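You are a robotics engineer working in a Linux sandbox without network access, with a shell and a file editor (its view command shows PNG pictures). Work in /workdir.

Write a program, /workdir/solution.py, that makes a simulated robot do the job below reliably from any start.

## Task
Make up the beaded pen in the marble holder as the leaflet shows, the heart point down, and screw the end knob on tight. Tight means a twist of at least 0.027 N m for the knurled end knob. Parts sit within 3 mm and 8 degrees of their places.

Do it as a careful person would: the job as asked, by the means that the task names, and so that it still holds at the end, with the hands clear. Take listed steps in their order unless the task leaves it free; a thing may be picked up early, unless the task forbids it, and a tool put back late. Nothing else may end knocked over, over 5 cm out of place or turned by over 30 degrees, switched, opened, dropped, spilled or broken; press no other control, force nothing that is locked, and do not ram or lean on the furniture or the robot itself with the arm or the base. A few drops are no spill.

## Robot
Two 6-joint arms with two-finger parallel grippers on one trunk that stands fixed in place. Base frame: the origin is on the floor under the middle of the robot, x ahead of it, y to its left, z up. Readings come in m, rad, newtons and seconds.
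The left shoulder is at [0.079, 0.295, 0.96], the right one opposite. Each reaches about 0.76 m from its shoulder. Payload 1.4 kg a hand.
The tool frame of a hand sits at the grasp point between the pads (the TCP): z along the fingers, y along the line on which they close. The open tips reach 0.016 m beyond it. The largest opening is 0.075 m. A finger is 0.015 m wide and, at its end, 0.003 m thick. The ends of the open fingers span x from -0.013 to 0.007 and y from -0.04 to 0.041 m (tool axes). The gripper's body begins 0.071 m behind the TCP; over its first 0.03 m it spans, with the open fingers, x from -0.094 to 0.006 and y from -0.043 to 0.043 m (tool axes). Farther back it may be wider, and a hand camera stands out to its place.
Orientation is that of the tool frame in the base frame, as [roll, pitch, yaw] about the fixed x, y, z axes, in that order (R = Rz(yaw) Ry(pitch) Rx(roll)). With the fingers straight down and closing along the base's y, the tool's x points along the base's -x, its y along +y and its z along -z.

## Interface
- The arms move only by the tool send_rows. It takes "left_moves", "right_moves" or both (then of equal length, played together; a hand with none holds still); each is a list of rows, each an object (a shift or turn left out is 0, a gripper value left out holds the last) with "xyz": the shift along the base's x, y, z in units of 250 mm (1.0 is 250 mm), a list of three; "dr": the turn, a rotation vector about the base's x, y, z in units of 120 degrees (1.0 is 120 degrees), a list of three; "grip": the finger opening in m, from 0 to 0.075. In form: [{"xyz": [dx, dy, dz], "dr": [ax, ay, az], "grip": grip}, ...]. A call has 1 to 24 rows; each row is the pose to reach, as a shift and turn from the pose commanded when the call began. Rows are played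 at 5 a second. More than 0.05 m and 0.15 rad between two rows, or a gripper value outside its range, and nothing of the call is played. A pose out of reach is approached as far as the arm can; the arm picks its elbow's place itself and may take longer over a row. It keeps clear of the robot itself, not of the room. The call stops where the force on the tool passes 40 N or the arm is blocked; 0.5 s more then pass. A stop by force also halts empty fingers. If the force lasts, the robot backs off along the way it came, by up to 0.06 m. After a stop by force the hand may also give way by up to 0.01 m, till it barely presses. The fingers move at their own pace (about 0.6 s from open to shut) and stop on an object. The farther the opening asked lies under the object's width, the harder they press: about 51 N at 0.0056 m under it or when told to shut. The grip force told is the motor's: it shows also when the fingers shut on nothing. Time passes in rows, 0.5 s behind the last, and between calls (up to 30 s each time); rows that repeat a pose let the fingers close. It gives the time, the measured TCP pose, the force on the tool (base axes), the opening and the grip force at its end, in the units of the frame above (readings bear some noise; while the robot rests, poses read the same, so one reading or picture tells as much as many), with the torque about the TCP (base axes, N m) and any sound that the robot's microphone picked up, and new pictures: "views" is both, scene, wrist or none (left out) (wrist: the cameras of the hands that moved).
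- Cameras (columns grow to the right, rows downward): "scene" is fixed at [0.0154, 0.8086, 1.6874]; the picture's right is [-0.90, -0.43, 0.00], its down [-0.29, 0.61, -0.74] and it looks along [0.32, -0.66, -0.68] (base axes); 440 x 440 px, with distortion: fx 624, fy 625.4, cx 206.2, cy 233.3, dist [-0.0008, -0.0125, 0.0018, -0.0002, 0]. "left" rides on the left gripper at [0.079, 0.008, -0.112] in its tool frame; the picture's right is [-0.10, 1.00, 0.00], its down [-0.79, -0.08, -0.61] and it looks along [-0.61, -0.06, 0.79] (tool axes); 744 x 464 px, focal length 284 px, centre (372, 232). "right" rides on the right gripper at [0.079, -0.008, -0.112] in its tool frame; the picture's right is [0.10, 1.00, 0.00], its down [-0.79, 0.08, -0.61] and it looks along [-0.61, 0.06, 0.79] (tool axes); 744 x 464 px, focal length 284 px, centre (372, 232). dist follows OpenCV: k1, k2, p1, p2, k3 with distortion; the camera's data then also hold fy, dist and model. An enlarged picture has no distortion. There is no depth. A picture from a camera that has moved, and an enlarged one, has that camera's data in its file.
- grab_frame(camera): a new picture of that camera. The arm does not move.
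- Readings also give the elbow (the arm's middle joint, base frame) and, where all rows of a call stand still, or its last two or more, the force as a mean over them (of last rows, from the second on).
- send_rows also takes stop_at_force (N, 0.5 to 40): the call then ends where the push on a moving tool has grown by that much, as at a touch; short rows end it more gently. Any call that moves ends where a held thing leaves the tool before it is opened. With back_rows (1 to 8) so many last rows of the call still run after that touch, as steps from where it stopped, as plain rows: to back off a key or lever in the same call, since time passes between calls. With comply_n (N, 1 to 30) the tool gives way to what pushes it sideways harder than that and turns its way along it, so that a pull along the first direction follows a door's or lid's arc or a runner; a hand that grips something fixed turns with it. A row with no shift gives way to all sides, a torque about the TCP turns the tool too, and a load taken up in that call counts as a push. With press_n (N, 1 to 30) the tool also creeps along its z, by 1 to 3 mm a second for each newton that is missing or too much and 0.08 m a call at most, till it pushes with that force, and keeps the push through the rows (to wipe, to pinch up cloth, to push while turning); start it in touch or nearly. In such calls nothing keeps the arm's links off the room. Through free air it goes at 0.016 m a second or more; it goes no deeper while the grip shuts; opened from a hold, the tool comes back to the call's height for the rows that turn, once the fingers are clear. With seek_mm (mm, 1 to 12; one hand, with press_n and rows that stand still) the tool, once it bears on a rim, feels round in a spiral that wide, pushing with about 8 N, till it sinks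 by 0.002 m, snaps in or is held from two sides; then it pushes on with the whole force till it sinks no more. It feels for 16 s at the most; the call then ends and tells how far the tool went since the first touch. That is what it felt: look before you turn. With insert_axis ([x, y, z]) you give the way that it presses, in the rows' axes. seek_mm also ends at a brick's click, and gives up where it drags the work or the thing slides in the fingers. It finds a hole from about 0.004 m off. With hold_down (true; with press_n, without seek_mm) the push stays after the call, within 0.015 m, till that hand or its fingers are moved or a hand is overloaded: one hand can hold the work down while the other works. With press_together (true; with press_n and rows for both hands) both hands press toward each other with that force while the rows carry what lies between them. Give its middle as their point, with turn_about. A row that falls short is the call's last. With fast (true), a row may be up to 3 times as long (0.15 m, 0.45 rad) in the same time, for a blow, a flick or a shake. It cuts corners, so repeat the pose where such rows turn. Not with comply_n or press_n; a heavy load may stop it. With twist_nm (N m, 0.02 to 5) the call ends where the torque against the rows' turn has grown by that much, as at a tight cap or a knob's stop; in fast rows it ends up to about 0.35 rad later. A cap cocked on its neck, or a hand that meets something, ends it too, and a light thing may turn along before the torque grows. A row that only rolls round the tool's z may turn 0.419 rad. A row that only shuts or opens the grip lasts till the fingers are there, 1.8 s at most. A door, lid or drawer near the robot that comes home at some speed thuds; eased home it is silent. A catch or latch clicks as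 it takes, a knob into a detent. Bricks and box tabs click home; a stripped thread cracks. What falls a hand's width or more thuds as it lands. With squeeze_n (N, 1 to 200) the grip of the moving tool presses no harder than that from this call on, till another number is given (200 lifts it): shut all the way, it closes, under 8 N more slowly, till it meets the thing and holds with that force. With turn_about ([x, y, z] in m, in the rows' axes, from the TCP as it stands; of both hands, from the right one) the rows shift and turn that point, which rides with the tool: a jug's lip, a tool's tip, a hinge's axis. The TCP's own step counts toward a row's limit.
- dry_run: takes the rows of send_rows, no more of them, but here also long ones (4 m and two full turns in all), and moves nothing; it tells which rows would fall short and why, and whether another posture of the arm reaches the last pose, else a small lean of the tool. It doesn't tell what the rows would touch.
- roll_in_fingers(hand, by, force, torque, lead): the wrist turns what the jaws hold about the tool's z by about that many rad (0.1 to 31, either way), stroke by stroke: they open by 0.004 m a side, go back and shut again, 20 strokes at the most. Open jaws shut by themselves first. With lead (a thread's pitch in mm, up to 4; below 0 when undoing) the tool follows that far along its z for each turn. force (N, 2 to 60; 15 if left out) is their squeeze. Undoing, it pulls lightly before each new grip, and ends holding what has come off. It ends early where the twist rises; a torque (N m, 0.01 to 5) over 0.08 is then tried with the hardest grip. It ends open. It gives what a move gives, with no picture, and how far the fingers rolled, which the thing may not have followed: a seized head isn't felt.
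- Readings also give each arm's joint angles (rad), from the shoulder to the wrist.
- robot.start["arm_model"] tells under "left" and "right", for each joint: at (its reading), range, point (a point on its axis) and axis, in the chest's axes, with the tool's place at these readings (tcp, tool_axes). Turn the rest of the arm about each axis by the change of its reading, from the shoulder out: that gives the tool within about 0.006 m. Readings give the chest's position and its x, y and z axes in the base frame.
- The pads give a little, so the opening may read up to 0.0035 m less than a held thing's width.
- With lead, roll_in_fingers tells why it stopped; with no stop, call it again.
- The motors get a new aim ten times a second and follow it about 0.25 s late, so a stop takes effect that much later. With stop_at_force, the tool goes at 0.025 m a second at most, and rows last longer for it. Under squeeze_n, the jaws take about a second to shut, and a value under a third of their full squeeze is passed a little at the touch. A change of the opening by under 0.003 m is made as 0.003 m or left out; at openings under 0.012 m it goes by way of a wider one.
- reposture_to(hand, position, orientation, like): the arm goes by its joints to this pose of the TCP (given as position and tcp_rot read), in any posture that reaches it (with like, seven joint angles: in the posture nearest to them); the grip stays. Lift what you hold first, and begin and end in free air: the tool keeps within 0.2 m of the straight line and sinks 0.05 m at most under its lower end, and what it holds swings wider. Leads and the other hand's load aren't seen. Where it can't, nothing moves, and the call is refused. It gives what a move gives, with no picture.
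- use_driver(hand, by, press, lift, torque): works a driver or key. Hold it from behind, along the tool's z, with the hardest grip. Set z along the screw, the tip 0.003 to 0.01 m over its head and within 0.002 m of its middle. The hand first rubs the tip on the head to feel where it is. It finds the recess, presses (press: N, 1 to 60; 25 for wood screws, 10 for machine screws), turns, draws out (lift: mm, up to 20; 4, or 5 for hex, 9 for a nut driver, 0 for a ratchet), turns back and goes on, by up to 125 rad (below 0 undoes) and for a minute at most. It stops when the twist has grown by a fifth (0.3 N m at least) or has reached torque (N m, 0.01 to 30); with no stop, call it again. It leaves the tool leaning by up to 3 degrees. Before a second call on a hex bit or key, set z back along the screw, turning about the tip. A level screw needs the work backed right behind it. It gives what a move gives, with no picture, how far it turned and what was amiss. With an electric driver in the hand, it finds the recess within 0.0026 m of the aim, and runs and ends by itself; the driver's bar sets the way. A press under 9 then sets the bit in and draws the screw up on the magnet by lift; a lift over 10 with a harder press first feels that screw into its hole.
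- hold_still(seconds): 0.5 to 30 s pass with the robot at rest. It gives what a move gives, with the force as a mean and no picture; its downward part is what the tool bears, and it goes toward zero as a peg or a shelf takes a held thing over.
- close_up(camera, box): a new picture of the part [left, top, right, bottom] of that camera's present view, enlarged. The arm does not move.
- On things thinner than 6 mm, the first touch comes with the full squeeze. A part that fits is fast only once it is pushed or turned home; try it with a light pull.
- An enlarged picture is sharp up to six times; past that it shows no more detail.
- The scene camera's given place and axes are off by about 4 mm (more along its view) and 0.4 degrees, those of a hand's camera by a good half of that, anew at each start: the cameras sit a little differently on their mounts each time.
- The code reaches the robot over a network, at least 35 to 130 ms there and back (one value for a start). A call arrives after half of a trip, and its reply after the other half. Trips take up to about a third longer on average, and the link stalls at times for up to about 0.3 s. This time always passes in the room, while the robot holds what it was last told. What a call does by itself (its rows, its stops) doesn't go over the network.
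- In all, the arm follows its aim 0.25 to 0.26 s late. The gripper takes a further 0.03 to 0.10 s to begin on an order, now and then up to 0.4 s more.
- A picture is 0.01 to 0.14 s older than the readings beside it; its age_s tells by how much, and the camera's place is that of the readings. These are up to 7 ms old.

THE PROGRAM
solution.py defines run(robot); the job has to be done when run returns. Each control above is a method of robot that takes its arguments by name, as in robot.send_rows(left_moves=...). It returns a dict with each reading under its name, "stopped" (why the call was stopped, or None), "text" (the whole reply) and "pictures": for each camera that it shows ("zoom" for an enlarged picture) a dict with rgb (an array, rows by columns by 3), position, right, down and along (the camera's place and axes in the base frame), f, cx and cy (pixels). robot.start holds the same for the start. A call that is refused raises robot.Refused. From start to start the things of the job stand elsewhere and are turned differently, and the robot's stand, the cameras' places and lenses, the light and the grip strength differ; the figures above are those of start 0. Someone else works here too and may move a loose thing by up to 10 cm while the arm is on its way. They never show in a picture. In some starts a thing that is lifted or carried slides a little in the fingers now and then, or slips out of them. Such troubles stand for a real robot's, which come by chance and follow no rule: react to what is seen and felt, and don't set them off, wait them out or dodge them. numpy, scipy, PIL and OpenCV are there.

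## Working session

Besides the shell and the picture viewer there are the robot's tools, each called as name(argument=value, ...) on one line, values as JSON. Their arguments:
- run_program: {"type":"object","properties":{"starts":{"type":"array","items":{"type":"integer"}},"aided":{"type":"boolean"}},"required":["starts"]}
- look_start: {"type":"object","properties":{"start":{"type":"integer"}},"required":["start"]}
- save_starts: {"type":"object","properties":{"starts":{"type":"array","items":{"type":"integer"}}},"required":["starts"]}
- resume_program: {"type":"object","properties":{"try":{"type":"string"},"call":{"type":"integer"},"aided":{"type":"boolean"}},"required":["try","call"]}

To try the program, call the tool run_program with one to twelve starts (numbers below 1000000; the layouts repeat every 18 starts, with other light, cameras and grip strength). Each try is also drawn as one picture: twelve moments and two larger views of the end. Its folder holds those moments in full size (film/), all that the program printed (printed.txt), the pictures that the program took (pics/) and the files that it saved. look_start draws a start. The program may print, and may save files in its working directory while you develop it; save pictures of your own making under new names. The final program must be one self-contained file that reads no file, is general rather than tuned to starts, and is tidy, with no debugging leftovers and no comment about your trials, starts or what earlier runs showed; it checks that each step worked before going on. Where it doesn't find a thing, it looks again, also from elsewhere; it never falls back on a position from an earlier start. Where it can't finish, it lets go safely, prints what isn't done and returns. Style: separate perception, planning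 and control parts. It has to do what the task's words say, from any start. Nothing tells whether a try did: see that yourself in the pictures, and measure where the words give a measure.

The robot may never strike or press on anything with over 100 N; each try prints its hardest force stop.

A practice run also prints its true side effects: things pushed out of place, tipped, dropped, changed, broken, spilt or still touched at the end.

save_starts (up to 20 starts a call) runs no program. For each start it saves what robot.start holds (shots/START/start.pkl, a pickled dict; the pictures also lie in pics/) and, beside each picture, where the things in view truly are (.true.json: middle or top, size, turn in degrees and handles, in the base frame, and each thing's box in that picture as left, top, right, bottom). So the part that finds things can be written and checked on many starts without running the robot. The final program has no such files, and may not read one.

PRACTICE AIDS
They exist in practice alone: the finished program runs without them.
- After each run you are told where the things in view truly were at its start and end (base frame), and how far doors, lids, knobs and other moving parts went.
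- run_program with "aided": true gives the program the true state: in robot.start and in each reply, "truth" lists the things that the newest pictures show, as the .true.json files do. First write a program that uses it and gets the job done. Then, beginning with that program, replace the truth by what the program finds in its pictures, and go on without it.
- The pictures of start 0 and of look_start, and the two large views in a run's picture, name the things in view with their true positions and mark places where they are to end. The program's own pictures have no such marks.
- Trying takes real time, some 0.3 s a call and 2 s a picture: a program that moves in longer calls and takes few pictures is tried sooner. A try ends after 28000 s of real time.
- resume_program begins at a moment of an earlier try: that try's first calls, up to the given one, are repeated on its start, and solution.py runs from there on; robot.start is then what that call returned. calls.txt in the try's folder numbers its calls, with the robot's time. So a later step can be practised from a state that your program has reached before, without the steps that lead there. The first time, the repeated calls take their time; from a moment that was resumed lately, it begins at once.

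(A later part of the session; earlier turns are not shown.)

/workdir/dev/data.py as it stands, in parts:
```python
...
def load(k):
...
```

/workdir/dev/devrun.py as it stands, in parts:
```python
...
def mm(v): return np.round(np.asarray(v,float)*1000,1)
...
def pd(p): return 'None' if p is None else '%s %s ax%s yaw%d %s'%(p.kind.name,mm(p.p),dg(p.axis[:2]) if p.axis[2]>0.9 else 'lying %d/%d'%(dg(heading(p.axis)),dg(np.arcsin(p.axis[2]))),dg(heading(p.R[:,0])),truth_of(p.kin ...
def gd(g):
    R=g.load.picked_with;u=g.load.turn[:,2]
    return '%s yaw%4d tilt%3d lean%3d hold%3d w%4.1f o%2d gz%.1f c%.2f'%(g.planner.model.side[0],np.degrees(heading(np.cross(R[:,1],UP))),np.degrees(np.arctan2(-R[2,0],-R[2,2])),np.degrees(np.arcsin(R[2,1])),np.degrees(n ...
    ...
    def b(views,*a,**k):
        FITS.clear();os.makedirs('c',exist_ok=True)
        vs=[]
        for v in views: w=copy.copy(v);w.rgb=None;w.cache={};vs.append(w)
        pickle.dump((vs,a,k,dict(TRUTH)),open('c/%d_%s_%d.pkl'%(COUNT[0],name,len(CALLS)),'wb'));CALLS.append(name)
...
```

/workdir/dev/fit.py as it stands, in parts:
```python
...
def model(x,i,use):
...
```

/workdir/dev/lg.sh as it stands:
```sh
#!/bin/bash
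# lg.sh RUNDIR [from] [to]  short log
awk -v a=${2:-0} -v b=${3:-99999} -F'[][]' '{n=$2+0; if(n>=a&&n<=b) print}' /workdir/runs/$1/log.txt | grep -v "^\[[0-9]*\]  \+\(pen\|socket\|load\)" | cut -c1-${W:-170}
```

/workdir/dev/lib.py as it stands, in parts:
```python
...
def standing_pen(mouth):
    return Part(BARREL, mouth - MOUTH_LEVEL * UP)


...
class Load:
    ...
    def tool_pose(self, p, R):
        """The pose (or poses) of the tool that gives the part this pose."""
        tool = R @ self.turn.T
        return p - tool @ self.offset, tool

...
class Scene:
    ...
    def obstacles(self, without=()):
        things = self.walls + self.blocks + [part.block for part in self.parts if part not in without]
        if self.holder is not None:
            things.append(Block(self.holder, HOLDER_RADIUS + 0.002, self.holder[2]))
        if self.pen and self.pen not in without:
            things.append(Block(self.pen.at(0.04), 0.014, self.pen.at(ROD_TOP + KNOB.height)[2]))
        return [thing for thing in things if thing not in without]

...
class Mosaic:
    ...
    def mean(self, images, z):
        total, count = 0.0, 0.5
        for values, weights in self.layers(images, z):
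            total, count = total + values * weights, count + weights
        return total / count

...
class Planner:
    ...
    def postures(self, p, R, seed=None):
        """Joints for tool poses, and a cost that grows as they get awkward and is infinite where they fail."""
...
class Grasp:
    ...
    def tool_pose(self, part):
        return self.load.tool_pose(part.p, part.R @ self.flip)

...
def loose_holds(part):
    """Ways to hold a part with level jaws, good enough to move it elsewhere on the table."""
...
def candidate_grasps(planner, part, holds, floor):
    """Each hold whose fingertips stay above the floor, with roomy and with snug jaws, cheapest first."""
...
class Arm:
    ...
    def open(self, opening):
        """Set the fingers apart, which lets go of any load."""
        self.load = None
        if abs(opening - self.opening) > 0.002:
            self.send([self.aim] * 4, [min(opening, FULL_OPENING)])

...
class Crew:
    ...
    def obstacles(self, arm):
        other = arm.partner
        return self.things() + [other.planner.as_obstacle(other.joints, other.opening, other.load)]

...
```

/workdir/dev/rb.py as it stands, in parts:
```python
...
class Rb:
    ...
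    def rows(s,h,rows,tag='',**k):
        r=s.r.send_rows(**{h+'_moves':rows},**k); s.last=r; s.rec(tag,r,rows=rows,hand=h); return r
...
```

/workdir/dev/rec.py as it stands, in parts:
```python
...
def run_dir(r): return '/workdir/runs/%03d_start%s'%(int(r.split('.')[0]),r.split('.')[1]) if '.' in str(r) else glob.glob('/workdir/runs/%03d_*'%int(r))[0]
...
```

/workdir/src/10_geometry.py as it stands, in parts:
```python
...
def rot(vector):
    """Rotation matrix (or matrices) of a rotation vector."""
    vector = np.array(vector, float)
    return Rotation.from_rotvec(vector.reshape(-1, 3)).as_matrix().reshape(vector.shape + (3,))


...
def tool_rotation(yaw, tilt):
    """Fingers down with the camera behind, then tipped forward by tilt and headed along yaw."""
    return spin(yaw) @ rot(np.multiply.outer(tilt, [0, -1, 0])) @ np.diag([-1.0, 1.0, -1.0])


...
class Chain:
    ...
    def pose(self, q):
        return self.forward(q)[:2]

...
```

```bash
cd /workdir; for k in 47 49 52 53; do echo == $k; W=240 dev/lg.sh 040_start$k 50 | grep -B7 -A1 SETBACK ; done
```

```text
== 47
[76]  watcher dist 318.4 elev 39.6 az diff 100.2 worker yaw -58.4
[80]  => across, along [0.5 9.1]
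[83]  => across, along [ 1.6 -26.3]
[88] ---- step 1 real 220s cpu 32s
[96] identify [93, 96] purple bead [ 456. -108. 748.] -> purple bead [ 455.1 -108.6 751.6] ax[0. 0.] yaw0 T-off [-4.9 -5.6 -5.4] yaw -21 tilt 0 [1, 0.63]
[96] PICK purple bead r yaw 75 tilt 35 lean 0 hold 35 w16 o28 gz12 c0.23
[101]  relocate [93, 96, 101] [-0.2 0.4 0.2] purple bead [ 454.9 -108.3 751.8] ax[-0. -0.] yaw0 T-off [-5.1 -5.3 -5.2] yaw -21 tilt 0 [1, 0.63, 0.83]
[110] SETBACK the right arm did not get through: stopped in row 2 (right hand): the held thing left the tool; the commanded pose is now the measured one
[111]  pinch 12.0 6.4 at [ 454.3 -112.3 760.9]
--
[129]  => across, along [ 0.5 -10.3]
[134]  height purple bead 16.1 expected 16.0 [0.92, 0.92]
[135] ---- step 2 real 275s cpu 38s
[141] identify [139, 141] end knob [ 510. -192. 743.] -> gold spacer [ 504.6 -190.7 746.7] ax[0. 0.] yaw0 T-off [-5.4 -5.7 -7.3] yaw -74 tilt 0 [1, 1]
[141] PICK gold spacer r yaw -74 tilt 34 lean 0 hold 34 w14 o26 gz15.2 c0.45
[146]  relocate [139, 141, 146] [-0.6 -0.2 0.5] gold spacer [ 504. -190.9 747.2] ax[ 0. -0.] yaw0 T-off [-6. -5.9 -6.8] yaw -74 tilt 0 [1, 1, 0.98]
[153]  shut 9 7.7 at [ 504.2 -184.6 759.7]
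[153] SETBACK the fingers have not got the gold spacer properly
[188] scene table 731.0 holder [540. -24. 775.] pen True walls 1 blocks 11 [('gre', 398, 120, 743), ('hea', 410, 34, 743), ('hea', 442, -350, 753), ('end', 508, -186, 748), ('end', 396, -146, 738), ('end', 436, 142, 738)]
== 49
[238]  landing miss 0.5 wrist [ 1.7 -1.5]
[239]  dip 19.1 went 18.0 [ 0.3 40.9 -1. -0.6 -0.7 -0.2]
[243]  => across, along [ 0.8 -7.6]
[248]  height heart bead 41.6 expected 41.0 [0.92, 0.88]
[249] ---- step 4 real 448s cpu 65s
[255] identify [252, 255] end knob [480. -4. 735.] -> None [0, 0]
[262] identify [260, 262] end knob [352. 28. 740.] -> end knob [351.6 27. 739.3] ax[0. 0.] yaw0 T-off [ 1.6 -4. -8.7] yaw -6 tilt 0 [1, 1]
[262] SETBACK the gold spacer is not to be seen
[292] scene table 728.0 holder [516. 146. 772.] pen True walls 1 blocks 11 [('gre', 372, -66, 740), ('hea', 396, -350, 750), ('end', 352, 28, 740), ('end', 426, 34, 735)]
--
[329]  dip 17.7 went 14.2 [ 1. 31.3 0.8 2.7 -0.1 -2.6]
[333]  => across, along [ 0.2 -4.5]
[338]  height gold spacer 55.2 expected 55.0 [0.79, 0.65]
[339] ---- step 5 real 580s cpu 87s
[345] identify [342, 345] green bead [372. -66. 740.] -> green bead [371. -69.2 742.1] ax[0. 0.] yaw0 T-off [ 1. -5.2 -4.9] yaw 51 tilt 0 [1, 1]
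[345] PICK green bead l yaw -45 tilt 25 lean 0 hold 25 w16 o28 gz12 c0.09
[352]  relocate [342, 345, 352] [ 0.1 2.1 -2.5] green bead [371.1 -67.1 739.6] ax[ 0. -0.] yaw0 T-off [ 1.1 -3.1 -7.4] yaw 51 tilt 0 [1, 1, 1]
[359] SETBACK the left arm did not get through: stopped in row 2 (left hand): the held thing left the tool; the commanded pose is now the measured one
[360]  pinch 13.0 4.8 at [368.4 -65.3 748.9]
== 52
[292]  dip 18.0 went 15.2 [-0.6 29.5 2.9 -4.6 2.4 -0.1]
[296]  => across, along [ 0.4 -4.9]
[301]  height gold spacer 55.0 expected 55.0 [0.94, 0.66]
[302] ---- step 5 real 529s cpu 84s
[308] identify [306, 308] green bead [398. -96. 743.] -> green bead [398.3 -94.1 742.8] ax[0. 0.] yaw0 T-off [-2.7 0.9 -4.2] yaw 157 tilt 0 [1, 1]
[308] PICK green bead l yaw -45 tilt 29 lean 0 hold 29 w16 o28 gz12 c0.09
[315]  relocate [306, 308, 315] None None [1, 1, 0]
[315] SETBACK the green bead is not where it lay
[349] scene table 731.0 holder [542. 92. 775.] pen True walls 1 blocks 12 [('gre', 370, -158, 743), ('hea', 446, -240, 753), ('end', 590, 26, 738)]
[354] ---- step 5 real 601s cpu 94s
[360] identify [358, 360] green bead [ 370. -158. 743.] -> green bead [ 371.2 -159.  743.2] axlying 144/55 yaw144 T-off [-1.8 -1. -4.8] yaw 173 tilt 36 [1, 0.99]
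[360] PICK green bead r yaw 118 tilt 14 lean-16 hold 45 w16 o28 gz15.2 c0.68
[366]  relocate [358, 360, 366] [-0.5 0.7 1.1] green bead [ 370.7 -158.2 744.3] axlying 144/55 yaw144 T-off [-2.3 -0.2 -3.7] yaw 173 tilt 36 [1, 1, 1]
[373] SETBACK the right arm did not get through: stopped in row 2 (right hand): the held thing left the tool; the commanded pose is now the measured one
[374]  pinch 12.7 5.5 at [ 367.9 -160.4 757.1]
== 53
[130]  => across, along [ 2.6 10.7]
[133]  => across, along [ 0.9 10.1]
[136]  => across, along [ 0.7 -26.1]
[141] ---- step 1 real 299s cpu 51s
[149] identify [147, 149] purple bead [458. 78. 742.] -> purple bead [456.3 77.3 740.1] ax[0. 0.] yaw0 T-off [-14.7 -3.7 -6.9] yaw -162 tilt 0 [1, 1]
[149] PICK purple bead r yaw 75 tilt 29 lean 0 hold 29 w16 o28 gz12 c0.21
[156]  relocate [147, 149, 156] [0.2 0.9 0.2] purple bead [456.5 78.2 740.3] ax[-0. -0.] yaw0 T-off [-14.5 -2.8 -6.7] yaw -162 tilt 0 [1, 1, 0.97]
[164] SETBACK the right arm did not get through: stopped in row 2 (right hand): the held thing left the tool; the commanded pose is now the measured one
[165]  pinch 12.2 5.7 at [456.  76.5 749.6]
--
[241]  landing miss 0.4 wrist [ 0.7 -1.9]
[242]  dip 18.6 went 18.9 [ 0.4 36.7 2.8 -7.1 -4.9 -0.5]
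[246]  => across, along [ 0.6 -8.8]
[251]  height gold spacer 27.2 expected 27.0 [0.91, 0.92]
[252] ---- step 3 real 454s cpu 72s
[252] PICK heart bead l yaw -17 tilt 15 lean 0 hold 15 w11 o23 gz10 c0.16
[261]  relocate [56, 58, 261] [1.1 1. 0.1] heart bead [282.7 100.2 747.6] ax[ 0. -0.] yaw163 T-off [-13.3  0.2 -2.4] yaw 163 tilt 0 [1, 1, 0.98]
[262] SETBACK the left arm did not get through: out of reach
[298] scene table 735.0 holder [292. 188. 779.] pen True walls 1 blocks 11 [('gre', 356, 36, 742), ('hea', 282, 100, 747), ('end', 372, -12, 737), ('end', 258, -84, 742)]
```

```bash
cd /workdir; export OMP_NUM_THREADS=1; S=0.66 C=3 python3 dev/rec.py 40.46 429 432 437:re; cp a.png b.png;  S=0.66 C=3 python3 dev/rec.py 40.48 252:id 255:re; cp a.png c.png; S=0.66 C=3 python3 dev/rec.py 40.43 383:id 424:id; cp a.png d.png; S=0.66 C=3 python3 dev/rec.py 40.47 141:id 146:re; python3 -c "
import cv2,numpy as np
cv2.imwrite('a.png',np.vstack([cv2.imread(f) for f in('b.png','c.png','d.png','a.png')]))"
```

```text
(no output)
```

View /workdir/a.png

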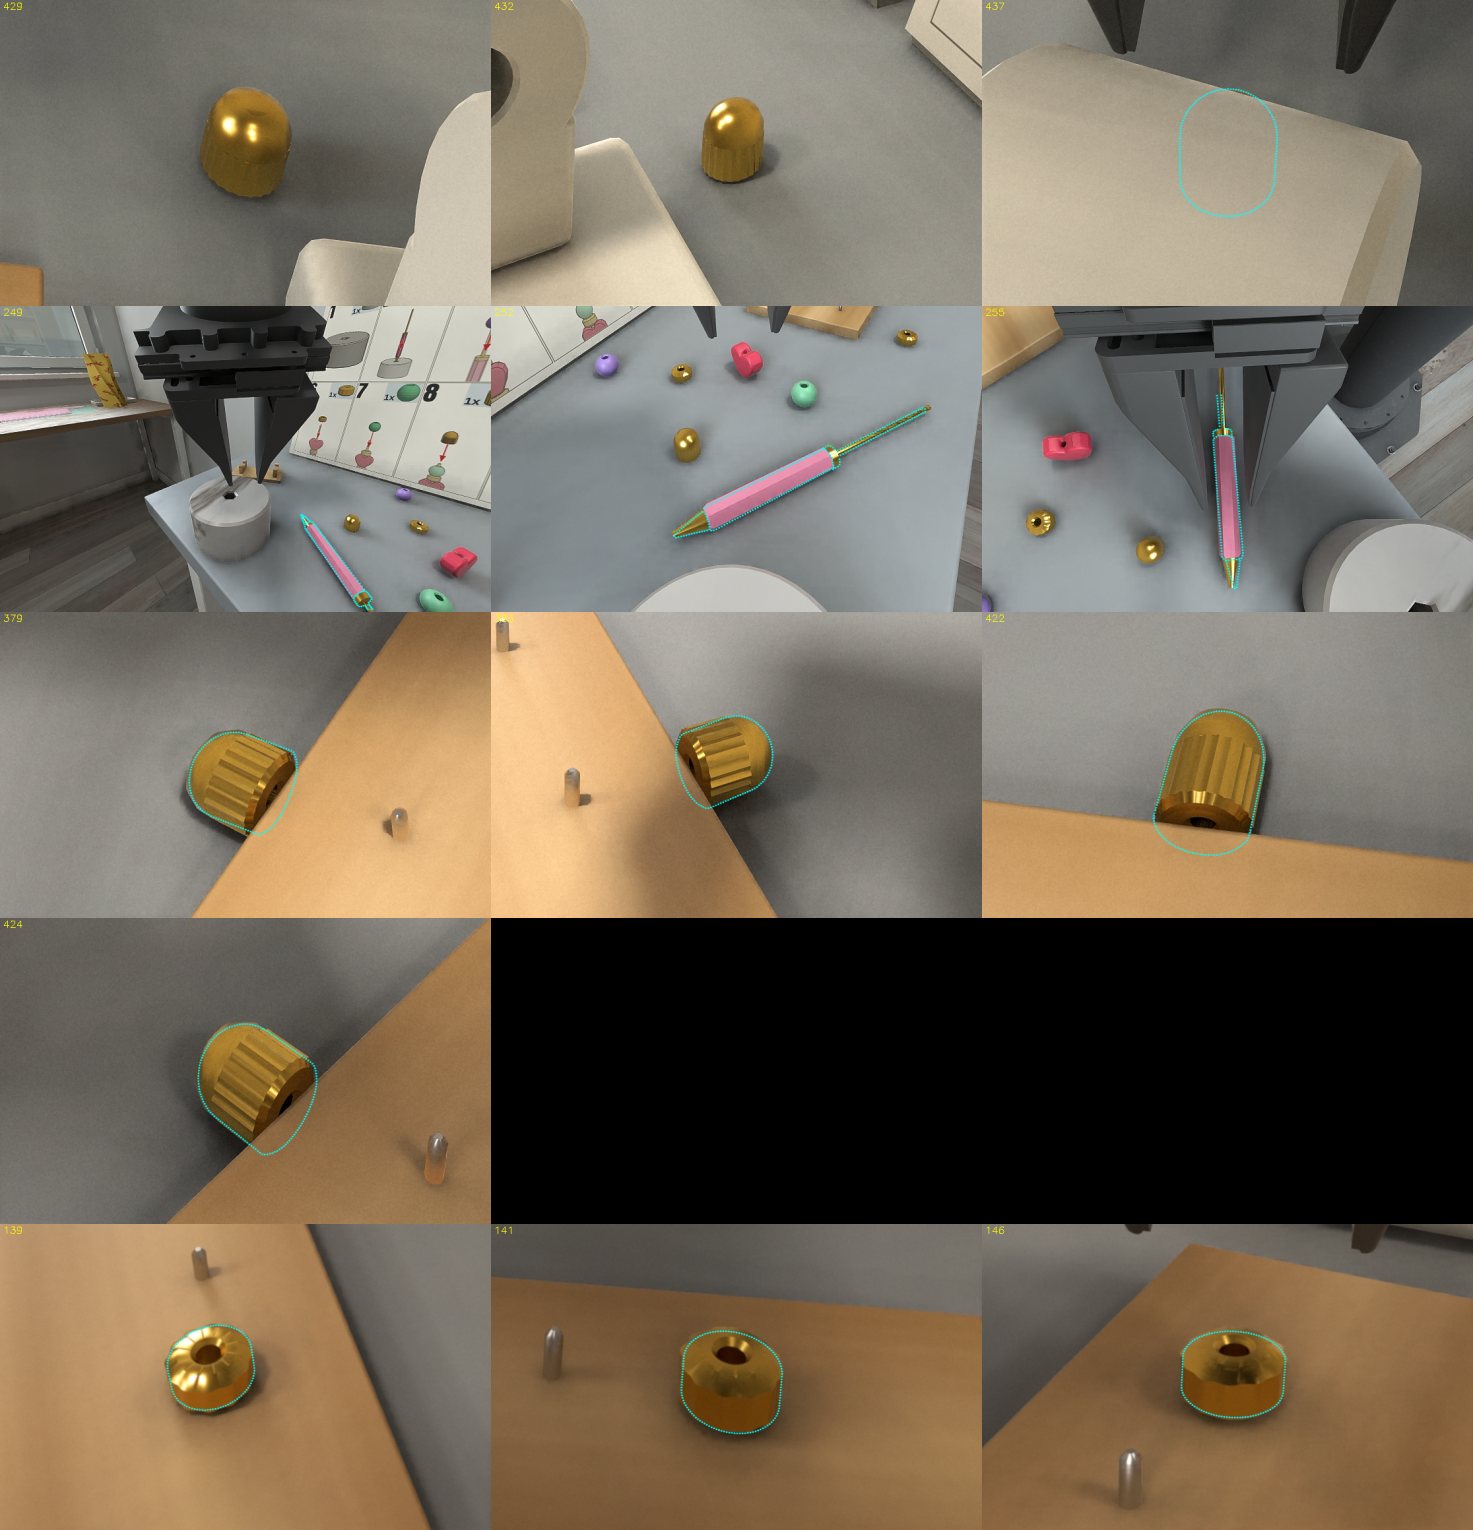

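```bash
cd /workdir/dev; export OMP_NUM_THREADS=1; cat > q1.py <<'E'
from rec import *
def cp(r,n):
    j,T,c=pickle.load(open(run_dir(r)+'/cp%d.pkl'%n,'rb'));return j,T
def why(s,P,part,holds,n=8):
    support=s.support(part);sunk=(support.top if support else s.table)-part.foot
    obs=s.obstacles(without=(part,support))
    print('obstacles',[(i,type(b).__name__,mm(np.atleast_2d(b.corners).mean(0)[:2]).astype(int).tolist(),int(mm(b.top-s.table))) if isinstance(b,Block) else (i,'wall',mm(b.middle).tolist(),b.normal.round(2).tolist()) for i,b in enumerate(obs)])
    for pl in P:
        G=candidate_grasps(pl,part,list(holds),part.foot);rows=[]
        for g in G:
            p,R=g.tool_pose(part);q,st=pl.postures(p+(sunk+np.array([0,.012,.04]))[:,None]*UP,R)
            if np.isfinite(st.max()):
                gaps=[pl.gap(q,[b],g.opening).min() for b in obs]
                rows.append((min(gaps),int(np.argmin(gaps)),gd(g),round(st.max(),2)))
        rows.sort(key=lambda r:-r[0]);print(len(G),len(rows))
        for r in rows[:n]: print('  %.1f'%(1000*r[0]),*r[1:])
if __name__=='__main__':
    j,T=cp('40.45',63);s=j.scene;P=j.crew.planners
    part=[p for p in s.parts if p.kind is PURPLE][0];print(pd(part),mm(s.holder),mm(s.table))
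    why(s,P,part,list(loose_holds(part)))
    print(T['leaflet'],T['bead board'])
E
python3 q1.py; W=200 ./lg.sh 040_start53 262 330 | head -12; cd ..; S=1 C=2 python3 dev/rec.py 40.45 57 59
```

```text
purple bead [568.4  72.8 739.8] axlying 110/11 yaw110  [505.8  70.7 777.1] 731.0
obstacles [(0, 'wall', [699.6, 145.7, 900.5], [-0.65, -0.68, 0.35]), (1, 'Block', [316, 166], 20), (2, 'Block', [598, -46], 8), (3, 'Block', [650, -59], 15), (4, 'Block', [611, -98], 15), (5, 'Block', [618, -26], 15), (6, 'Block', [578, -66], 15), (7, 'Block', [585, 5], 15), (8, 'Block', [546, -34], 15), (9, 'Block', [350, 448], 82), (10, 'Block', [699, -146], 82), (11, 'Block', [318, 166], 27), (12, 'Block', [688, -196], 27), (13, 'Block', [488, -84], 31), (14, 'Block', [302, 182], 36), (15, 'Block', [386, 196], 19), (16, 'Block', [376, 36], 19), (17, 'Block', [658, -2], 14), (18, 'Block', [443, 0], 17), (19, 'Block', [505, 70], 46)]
204 58
  -8.3 19 l yaw  20 tilt 29 lean  0 hold 29 w15.2 o27 gz11.0 c0.15 0.0
  -8.3 19 l yaw  20 tilt 29 lean  0 hold 29 w15.2 o21 gz11.0 c0.40 0.0
  -8.4 19 l yaw   5 tilt 29 lean  0 hold-23 w15.7 o28 gz11.0 c0.11 0.0
  -8.4 19 l yaw   5 tilt 29 lean  0 hold-23 w15.7 o22 gz11.0 c0.36 0.0
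  -8.4 19 l yaw  -9 tilt 29 lean  0 hold-38 w16.0 o22 gz11.0 c0.32 0.0
  -8.4 19 l yaw  -9 tilt 29 lean  0 hold-38 w16.0 o28 gz11.0 c0.07 0.0
  -10.1 0 l yaw -84 tilt 29 lean  0 hold-48 w16.0 o22 gz11.0 c0.44 0.37
  -10.9 19 l yaw -24 tilt 29 lean  0 hold-44 w16.0 o28 gz11.0 c0.03 0.0
204 24
  -11.5 19 r yaw  80 tilt 46 lean  0 hold124 w16.0 o22 gz11.0 c0.40 0.18
  -13.4 19 r yaw   5 tilt 40 lean  0 hold-13 w15.7 o22 gz11.0 c0.36 0.23
  -13.4 19 r yaw   5 tilt 40 lean  0 hold-13 w15.7 o28 gz11.0 c0.11 0.23
  -13.4 19 r yaw  20 tilt 40 lean  0 hold 39 w15.2 o21 gz11.0 c0.32 0.01
  -13.4 19 r yaw  20 tilt 40 lean  0 hold 39 w15.2 o27 gz11.0 c0.07 0.01
  -13.7 19 r yaw  80 tilt 46 lean  0 hold124 w16.0 o28 gz11.0 c0.15 0.18
  -16.2 19 r yaw  65 tilt 40 lean  0 hold114 w16.0 o22 gz11.0 c0.36 0.15
  -16.2 19 r yaw  35 tilt 40 lean  0 hold 93 w15.7 o22 gz11.0 c0.28 0.0
[{'name': 'leaflet', 'centre': [0.625, 0.23, 0.883], 'size': [0.42, 0.145, 0.287], 'yaw': -45.0, 'tilt': 0, 'foot_top_z': [0.74, 1.027]}] [{'name': 'bead board', 'centre': [0.598, -0.053, 0.748], 'size': [0.136, 0.1, 0.017], 'yaw': -45.0, 'tilt': 0, 'foot_top_z': [0.74, 0.757]}]
[262] SETBACK the left arm did not get through: out of reach
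[298] scene table 735.0 holder [292. 188. 779.] pen True walls 1 blocks 11 [('gre', 356, 36, 742), ('hea', 282, 100, 747), ('end', 372, -12, 737), ('end', 258, -84, 742)]
[304] ---- step 3 real 528s cpu 85s
[309] identify [306, 309] heart bead [282. 100. 747.] -> heart bead [281.9 98.3 746. ] ax[0. 0.] yaw161 T-off [-14.1 -1.7 -4. ] yaw 163 tilt 0 [0.93, 0.85]
[309] PICK heart bead l yaw -18 tilt 9 lean 0 hold 9 w11 o23 gz10 c0.20
[314]  relocate [306, 309, 314] [ 0.5 0.7 -0.2] heart bead [282.4 99. 745.8] ax[ 0. -0.] yaw162 T-off [-13.6 -1.  -4.2] yaw 163 tilt 0 [0.92, 0.97, 1]
[321]  shut 3 10.3 at [281.9 99.3 756.1]
[322] picked opening 10.3
[322] ---- step 3 real 557s cpu 91s
```

View /workdir/runs/040_start45/film.png

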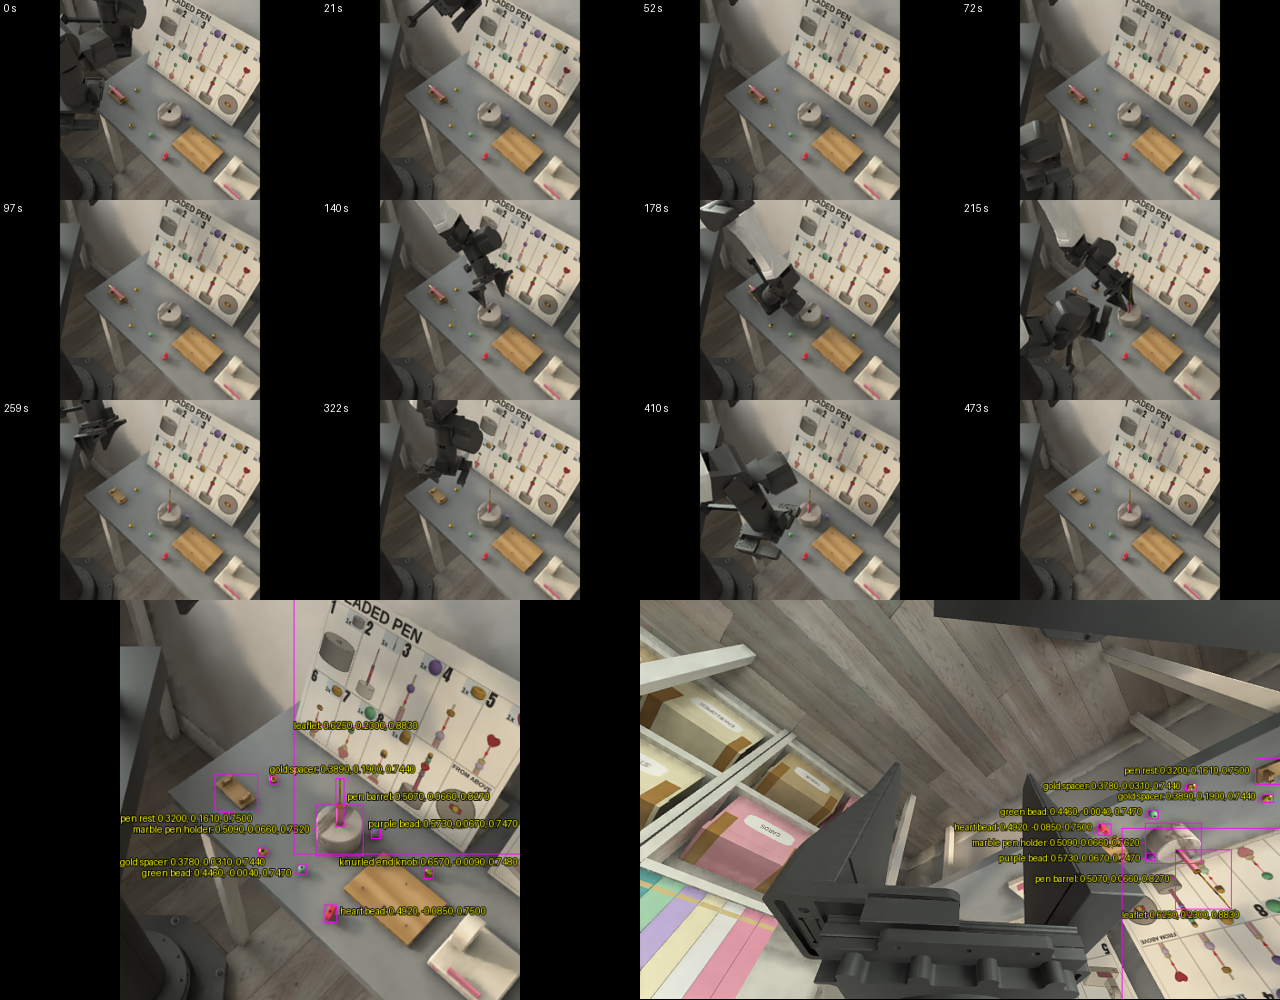

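```bash
cd /workdir/dev; export OMP_NUM_THREADS=1; cat > q2.py <<'E'
from q1 import *
j,T=cp('40.45',63);s=j.scene;P=j.crew.planners
part=[p for p in s.parts if p.kind is PURPLE][0]
def holds(leans):
    for yaw,tilt,lean in itertools.product(np.arange(-120,121,10),np.arange(-10,50,5),leans):
        R=tool_rotation(np.radians(yaw),np.radians(tilt))@rot([np.radians(lean),0,0])
        yield np.eye(3),R,part.p,0.016,0
why(s,P,part,list(holds([0])),6)
why(s,P,part,list(holds([-30,-20,-10,10,20,30])),14)
s.pen=standing_pen(s.holder)
why(s,P,part,list(holds([-30,-20,-10,0,10,20,30])),6)
E
python3 q2.py | grep -v ^obst; sed -n 1,80p ../src/10_geometry.py
```

```text
552 150
  -3.0 19 l yaw   0 tilt 19 lean  0 hold-40 w16.0 o28 gz11.0 c0.09 0.45
  -3.6 19 l yaw   0 tilt 19 lean  0 hold-40 w16.0 o22 gz11.0 c0.34 0.45
  -4.3 19 l yaw   9 tilt 19 lean  0 hold-23 w16.0 o28 gz11.0 c0.12 0.72
  -4.4 19 l yaw   9 tilt 19 lean  0 hold-23 w16.0 o22 gz11.0 c0.37 0.72
  -4.5 19 l yaw  -9 tilt 19 lean  0 hold-49 w16.0 o22 gz11.0 c0.32 0.33
  -4.5 19 l yaw -19 tilt 19 lean  0 hold-53 w16.0 o22 gz11.0 c0.29 0.28
528 46
  -10.8 19 r yaw  19 tilt 34 lean  0 hold 32 w16.0 o22 gz11.0 c0.32 0.54
  -10.8 19 r yaw  19 tilt 34 lean  0 hold 32 w16.0 o28 gz11.0 c0.07 0.54
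  -12.4 19 r yaw  80 tilt 45 lean  0 hold122 w16.0 o22 gz11.0 c0.39 0.35
  -13.4 19 r yaw   0 tilt 40 lean  0 hold-20 w16.0 o28 gz11.0 c0.12 0.6
  -13.4 19 r yaw   0 tilt 40 lean  0 hold-20 w16.0 o22 gz11.0 c0.37 0.6
  -13.4 19 r yaw   9 tilt 40 lean  0 hold -3 w16.0 o22 gz11.0 c0.35 0.1
1769 707
  2.4 19 l yaw  -2 tilt 15 lean -9 hold-33 w16.0 o28 gz13.8 c0.17 0.73
  1.7 19 l yaw -15 tilt 15 lean-19 hold-36 w16.0 o22 gz15.2 c0.43 0.87
  1.3 19 l yaw  -2 tilt 15 lean -9 hold-33 w16.0 o22 gz13.0 c0.40 0.73
  0.7 19 l yaw   7 tilt 15 lean -9 hold-17 w16.0 o28 gz13.8 c0.20 0.37
  -0.2 19 l yaw  -3 tilt 20 lean -9 hold-29 w16.0 o28 gz13.8 c0.17 0.02
  -0.2 19 l yaw   7 tilt 15 lean -9 hold-17 w16.0 o22 gz13.0 c0.42 0.37
  -0.2 19 l yaw  -7 tilt 21 lean-18 hold-23 w16.0 o22 gz15.2 c0.45 0.0
  -0.7 19 l yaw   2 tilt 21 lean-18 hold-10 w16.0 o22 gz15.2 c0.48 0.0
  -1.0 19 l yaw -17 tilt 21 lean-18 hold-33 w16.0 o22 gz15.2 c0.42 0.03
  -1.2 19 l yaw  -3 tilt 20 lean -9 hold-29 w16.0 o22 gz13.0 c0.39 0.02
  -1.4 0 l yaw  -5 tilt 15 lean-19 hold-26 w16.0 o22 gz15.2 c0.45 0.12
  -1.7 0 l yaw   4 tilt 15 lean-19 hold-12 w16.0 o22 gz15.2 c0.48 0.0
  -2.0 19 l yaw -13 tilt 20 lean -9 hold-39 w16.0 o28 gz13.8 c0.14 0.08
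  -2.1 19 l yaw -13 tilt 20 lean -9 hold-39 w16.0 o22 gz13.0 c0.37 0.08
1675 197
  -3.1 19 r yaw   8 tilt 26 lean 18 hold-93 w16.0 o22 gz15.2 c0.48 0.98
  -4.9 19 r yaw  -1 tilt 26 lean 18 hold-79 w16.0 o22 gz15.2 c0.50 0.47
  -5.7 19 r yaw  20 tilt 31 lean 17 hold-147 w16.0 o22 gz15.2 c0.45 0.23
  -6.3 19 r yaw  10 tilt 31 lean 17 hold-89 w16.0 o22 gz15.2 c0.47 0.07
  -7.7 19 r yaw  30 tilt 31 lean 17 hold153 w16.0 o22 gz15.2 c0.42 0.84
  -7.8 19 r yaw   0 tilt 31 lean 17 hold-73 w16.0 o22 gz15.2 c0.50 0.04
  -7.9 19 r yaw -11 tilt 26 lean 18 hold-72 w16.0 o22 gz15.2 c0.53 0.36
  -8.2 19 r yaw   5 tilt 35 lean  8 hold-42 w16.0 o28 gz13.8 c0.19 0.15
  -8.4 19 r yaw  21 tilt 36 lean 16 hold-157 w16.0 o22 gz15.2 c0.44 0.0
  -8.6 19 r yaw  11 tilt 36 lean 16 hold-84 w16.0 o22 gz15.2 c0.47 0.0
  -9.6 19 r yaw  25 tilt 35 lean  8 hold 96 w16.0 o28 gz13.8 c0.14 0.11
  -9.6 19 r yaw  15 tilt 35 lean  8 hold-22 w16.0 o28 gz13.8 c0.17 0.09
  -9.7 19 r yaw   5 tilt 35 lean  8 hold-42 w16.0 o22 gz13.0 c0.42 0.16
  -9.8 19 r yaw  15 tilt 35 lean  8 hold-22 w16.0 o22 gz13.0 c0.39 0.1
2321 857
  1.7 19 l yaw -15 tilt 15 lean-19 hold-36 w16.0 o22 gz15.2 c0.43 0.87
  0.1 20 l yaw  -2 tilt 15 lean -9 hold-33 w16.0 o28 gz13.8 c0.17 0.73
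  -0.0 20 l yaw  -2 tilt 15 lean -9 hold-33 w16.0 o22 gz13.0 c0.40 0.73
  -0.6 20 l yaw  -3 tilt 20 lean -9 hold-29 w16.0 o28 gz13.8 c0.17 0.02
  -0.7 19 l yaw   2 tilt 21 lean-18 hold-10 w16.0 o22 gz15.2 c0.48 0.0
  -0.7 20 l yaw  -7 tilt 21 lean-18 hold-23 w16.0 o22 gz15.2 c0.45 0.0
2203 243
  -4.9 19 r yaw  -1 tilt 26 lean 18 hold-79 w16.0 o22 gz15.2 c0.50 0.47
  -6.5 20 r yaw   8 tilt 26 lean 18 hold-93 w16.0 o22 gz15.2 c0.48 0.98
  -9.8 20 r yaw -11 tilt 26 lean 18 hold-72 w16.0 o22 gz15.2 c0.53 0.36
  -10.0 19 r yaw  64 tilt 46 lean 13 hold135 w16.0 o22 gz14.5 c0.46 0.17
  -10.3 19 r yaw  41 tilt 36 lean 16 hold138 w16.0 o22 gz15.2 c0.42 0.3
  -10.4 20 r yaw  30 tilt 31 lean 17 hold153 w16.0 o22 gz15.2 c0.42 0.84
# =============================================================================
# Geometry
# =============================================================================

UP = np.array([0.0, 0.0, 1.0])
MOVING_JOINTS = [0, 1, 3, 4, 5, 6]      # the readings list a seventh joint that is fixed


def unit(v):
    v = np.asarray(v, float)
    return v / np.maximum(np.linalg.norm(v, axis=-1, keepdims=True), 1e-12)


def norm(v):
    return np.linalg.norm(v, axis=-1)


def rot(vector):
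    """Rotation matrix (or matrices) of a rotation vector."""
    vector = np.array(vector, float)
    return Rotation.from_rotvec(vector.reshape(-1, 3)).as_matrix().reshape(vector.shape + (3,))


def rotvec(matrix):
    return Rotation.from_matrix(np.reshape(matrix, (-1, 3, 3))).as_rotvec().reshape(np.shape(matrix)[:-1])


def spin(yaw):
    """Rotation (or rotations) about the upright."""
    return rot(np.multiply.outer(yaw, UP))


def apply(R, v):
    """Each vector turned by its rotation."""
    return np.einsum("...ij,...j->...i", R, v)


def wrap(angle, period=2 * np.pi):
    return (angle + period / 2) % period - period / 2


def heading(v):
    return np.arctan2(v[..., 1], v[..., 0])


def level(angle):
    """Horizontal unit vector with that heading."""
    return np.stack([np.cos(angle), np.sin(angle), np.zeros_like(angle)], axis=-1)


def angle_between(a, b):
    return np.arccos(np.clip(np.sum(unit(a) * unit(b), axis=-1), -1, 1))


def turn_onto(a, b):
    """The smallest rotation that takes direction a to direction b."""
    axis = np.cross(a, b)
    if norm(axis) < 1e-9:
        axis = frame_around(a)[:, 0]
    return rot(unit(axis) * angle_between(a, b))


def frame_around(axis):
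    """A right-handed frame whose third column is the axis."""
    z = unit(axis)
    x = unit(np.cross([0.0, 1.0, 0.0] if abs(z[1]) < 0.9 else [1.0, 0.0, 0.0], z))
    return np.column_stack([x, np.cross(z, x), z])


def tool_rotation(yaw, tilt):
    """Fingers down with the camera behind, then tipped forward by tilt and headed along yaw."""
    return spin(yaw) @ rot(np.multiply.outer(tilt, [0, -1, 0])) @ np.diag([-1.0, 1.0, -1.0])


def combinations_of(*lists):
    """Arrays that run through every combination of the lists' items together."""
    picks = np.indices([len(items) for items in lists]).reshape(len(lists), -1)
    return [np.asarray(items)[pick] for items, pick in zip(lists, picks)]
```

```bash
cd /workdir/dev; export OMP_NUM_THREADS=1; grep -n "^26[0-3]" ../runs/040_start53/calls.txt | cut -c1-400; cat > q3.py <<'E'
from q1 import *
S=pickle.load(open('/workdir/runs/040_start53/sends.pkl','rb'))
j,T=cp('40.53',252);A=j.crew.arms[0]
np.set_printoptions(precision=3,suppress=True)
print(A.model.chain.limits.T)
for s in S:
    if 257<=s[0]<=265 or 312<=s[0]<=318:
        print(s[0],s[1],'from',s[2],'aim',s[6][-1],'mot',s[7],A.model.chain.pose(s[7])[0])
E
python3 q3.py; sed -n 87,150p ../src/10_geometry.py; grep -h "out of reach" ../runs/0[234]*/log.txt | head -20
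```

```text
260:260 571.6 s send_rows
261:261 571.6 s close_up
262:262 572.8 s send_rows
263:263 575.0 s send_rows
[[-2.583 -1.536  0.035 -1.536  0.035 -2.059]
 [ 3.019  2.059  3.054  1.536  3.107  2.059]]
257 left from [-0.662 -0.119  1.843  1.139  0.74  -1.389] aim [ 0.787 -0.024  1.883  0.934  1.726  0.435] mot [ 0.783 -0.015  1.878  0.938  1.726  0.429] [0.286 0.086 0.97 ]
258 left from [ 0.783 -0.015  1.878  0.938  1.726  0.429] aim [0.792 0.226 2.296 0.259 1.726 0.442] mot [0.79  0.23  2.284 0.272 1.727 0.443] [0.29  0.078 0.814]
259 left from [0.79  0.23  2.284 0.272 1.727 0.443] aim [0.78  0.285 2.326 0.172 1.726 0.427] mot [0.773 0.288 2.316 0.181 1.728 0.417] [0.294 0.084 0.794]
260 left from [0.773 0.288 2.316 0.181 1.728 0.417] aim [0.795 0.286 2.321 0.177 1.716 0.442] mot [0.788 0.288 2.316 0.185 1.717 0.438] [0.289 0.079 0.793]
263 left from [0.783 0.302 2.316 0.164 1.718 0.437] aim [0.788 0.261 2.31  0.202 1.719 0.44 ] mot [0.786 0.281 2.313 0.202 1.722 0.441] [0.288 0.081 0.795]
264 left from [0.786 0.281 2.313 0.202 1.722 0.441] aim [ 0.782  0.011  1.767  0.921  1.589 -0.065] mot [ 0.775  0.019  1.78   0.916  1.6   -0.059] [0.306 0.07  0.99 ]
265 left from [ 0.775  0.019  1.78   0.916  1.6   -0.059] aim [-0.424 -0.188  1.868  1.337  1.603 -0.468] mot [-0.421 -0.185  1.883  1.316  1.622 -0.464] [0.243 0.413 1.006]
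312 left from [ 0.785  0.041  1.861  0.607  1.473 -0.273] aim [0.76  0.301 2.192 0.368 1.666 0.405] mot [0.758 0.314 2.188 0.368 1.672 0.401] [0.293 0.079 0.807]
313 left from [0.758 0.314 2.188 0.368 1.672 0.401] aim [0.771 0.341 2.226 0.287 1.675 0.407] mot [0.77  0.353 2.222 0.29  1.683 0.412] [0.291 0.078 0.79 ]
315 left from [0.77  0.353 2.222 0.29  1.683 0.412] aim [0.759 0.371 2.238 0.245 1.675 0.418] mot [0.759 0.384 2.24  0.246 1.683 0.417] [0.292 0.082 0.778]
316 left from [0.759 0.384 2.24  0.246 1.683 0.417] aim [0.759 0.365 2.228 0.253 1.675 0.42 ] mot [0.757 0.382 2.227 0.253 1.683 0.418] [0.295 0.079 0.781]
317 left from [0.757 0.382 2.227 0.253 1.683 0.418] aim [0.766 0.365 2.238 0.245 1.675 0.421] mot [0.762 0.382 2.231 0.25  1.683 0.419] [0.293 0.079 0.781]
318 left from [0.762 0.382 2.231 0.25  1.683 0.419] aim [0.767 0.365 2.24  0.244 1.675 0.422] mot [0.764 0.382 2.236 0.244 1.682 0.424] [0.292 0.078 0.78 ]
class Chain:
    """Kinematics of one arm; every method takes a batch of joint vectors."""

    def __init__(self, start, side):
        model = start["arm_model"][side]
        origin, axes = np.array(start["chest position"]), np.array(start["chest axes"])
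        self.rest = np.array(model["at"])[MOVING_JOINTS]
        self.limits = np.array(model["range"])[MOVING_JOINTS]
        self.points = np.array(model["point"])[MOVING_JOINTS] @ axes + origin
        self.axes = unit(np.array(model["axis"])[MOVING_JOINTS] @ axes)
        self.tcp = np.array(model["tcp"]) @ axes + origin
        self.tool = rot(rotvec((np.array(model["tool_axes"]) @ axes).T))
        self.cross = np.cross(np.eye(3), self.axes[:, None, :])

    def forward(self, q):
        """TCP, tool rotation, joint points and joint axes."""
        turn = (np.asarray(q) - self.rest)[..., None, None]
        turns = np.eye(3) + np.sin(turn) * self.cross + (1 - np.cos(turn)) * (self.cross @ self.cross)
        R = np.broadcast_to(np.eye(3), turn.shape[:-3] + (3, 3))
        shift = np.zeros(turn.shape[:-3] + (3,))
        points, axes = [], []
        for j in range(6):
            points.append(R @ self.points[j] + shift)
            axes.append(R @ self.axes[j])
            R = R @ turns[..., j, :, :]
            shift = points[-1] - R @ self.points[j]
        return R @ self.tcp + shift, R @ self.tool, np.stack(points, -2), np.stack(axes, -2)

    def pose(self, q):
        return self.forward(q)[:2]

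    def jacobian(self, q):
        """TCP, tool rotation, and how the joints shift and turn the tool."""
        p, R, points, axes = self.forward(q)
        columns = np.concatenate([np.cross(axes, p[..., None, :] - points), axes], -1)
        return p, R, np.swapaxes(columns, -1, -2)

    def inverse(self, p, R, seed=None):
        """Joints for tool poses with the elbow up, and whether each pose is reached."""
        p = np.asarray(p, float)
        if seed is None:
            seed = np.zeros(p.shape[:-1] + (6,)) + [0.0, 0.5, 1.5, 0.7, np.pi / 2, 0.0]
            swing = heading(p - self.points[0]) - heading(self.points[3] - self.points[0])
            seed[..., 0] = self.rest[0] + swing * self.axes[0, 2]
        shape = p.shape[:-1]
        q = np.array(np.broadcast_to(seed, shape + (6,))).reshape(-1, 6)
        p, R = p.reshape(-1, 3), np.broadcast_to(R, shape + (3, 3)).reshape(-1, 3, 3)
        busy, misses = np.arange(len(p)), np.full(len(p), np.inf)
        for attempt in range(30):
            at, turned, jacobian = self.jacobian(q[busy])
            error = np.hstack([p[busy] - at, 0.3 * rotvec(R[busy] @ np.swapaxes(turned, 1, 2))])
            gaining = (norm(error) > 1e-6) & ((norm(error) < 0.95 * misses[busy]) | (attempt < 8))
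            misses[busy] = norm(error)
            busy, error, jacobian = busy[gaining], error[gaining], jacobian[gaining] * np.repeat([1, 0.3], 3)[:, None]
            if not len(busy):
                break
            transposed = np.swapaxes(jacobian, 1, 2)
            damping = (1e-8 + 0.02 * np.sum(error ** 2, 1))[:, None, None] * np.eye(6)
            step = np.linalg.solve(transposed @ jacobian + damping, transposed @ error[..., None])[..., 0]
            step /= np.maximum(1.0, np.abs(step).max(1, keepdims=True) / 0.5)
            q[busy] = np.clip(q[busy] + step, self.limits[:, 0] - 0.2, self.limits[:, 1] + 0.2)
        return q.reshape(shape + (6,)), misses.reshape(shape) < 1e-4
[262] SETBACK the left arm did not get through: out of reach
```

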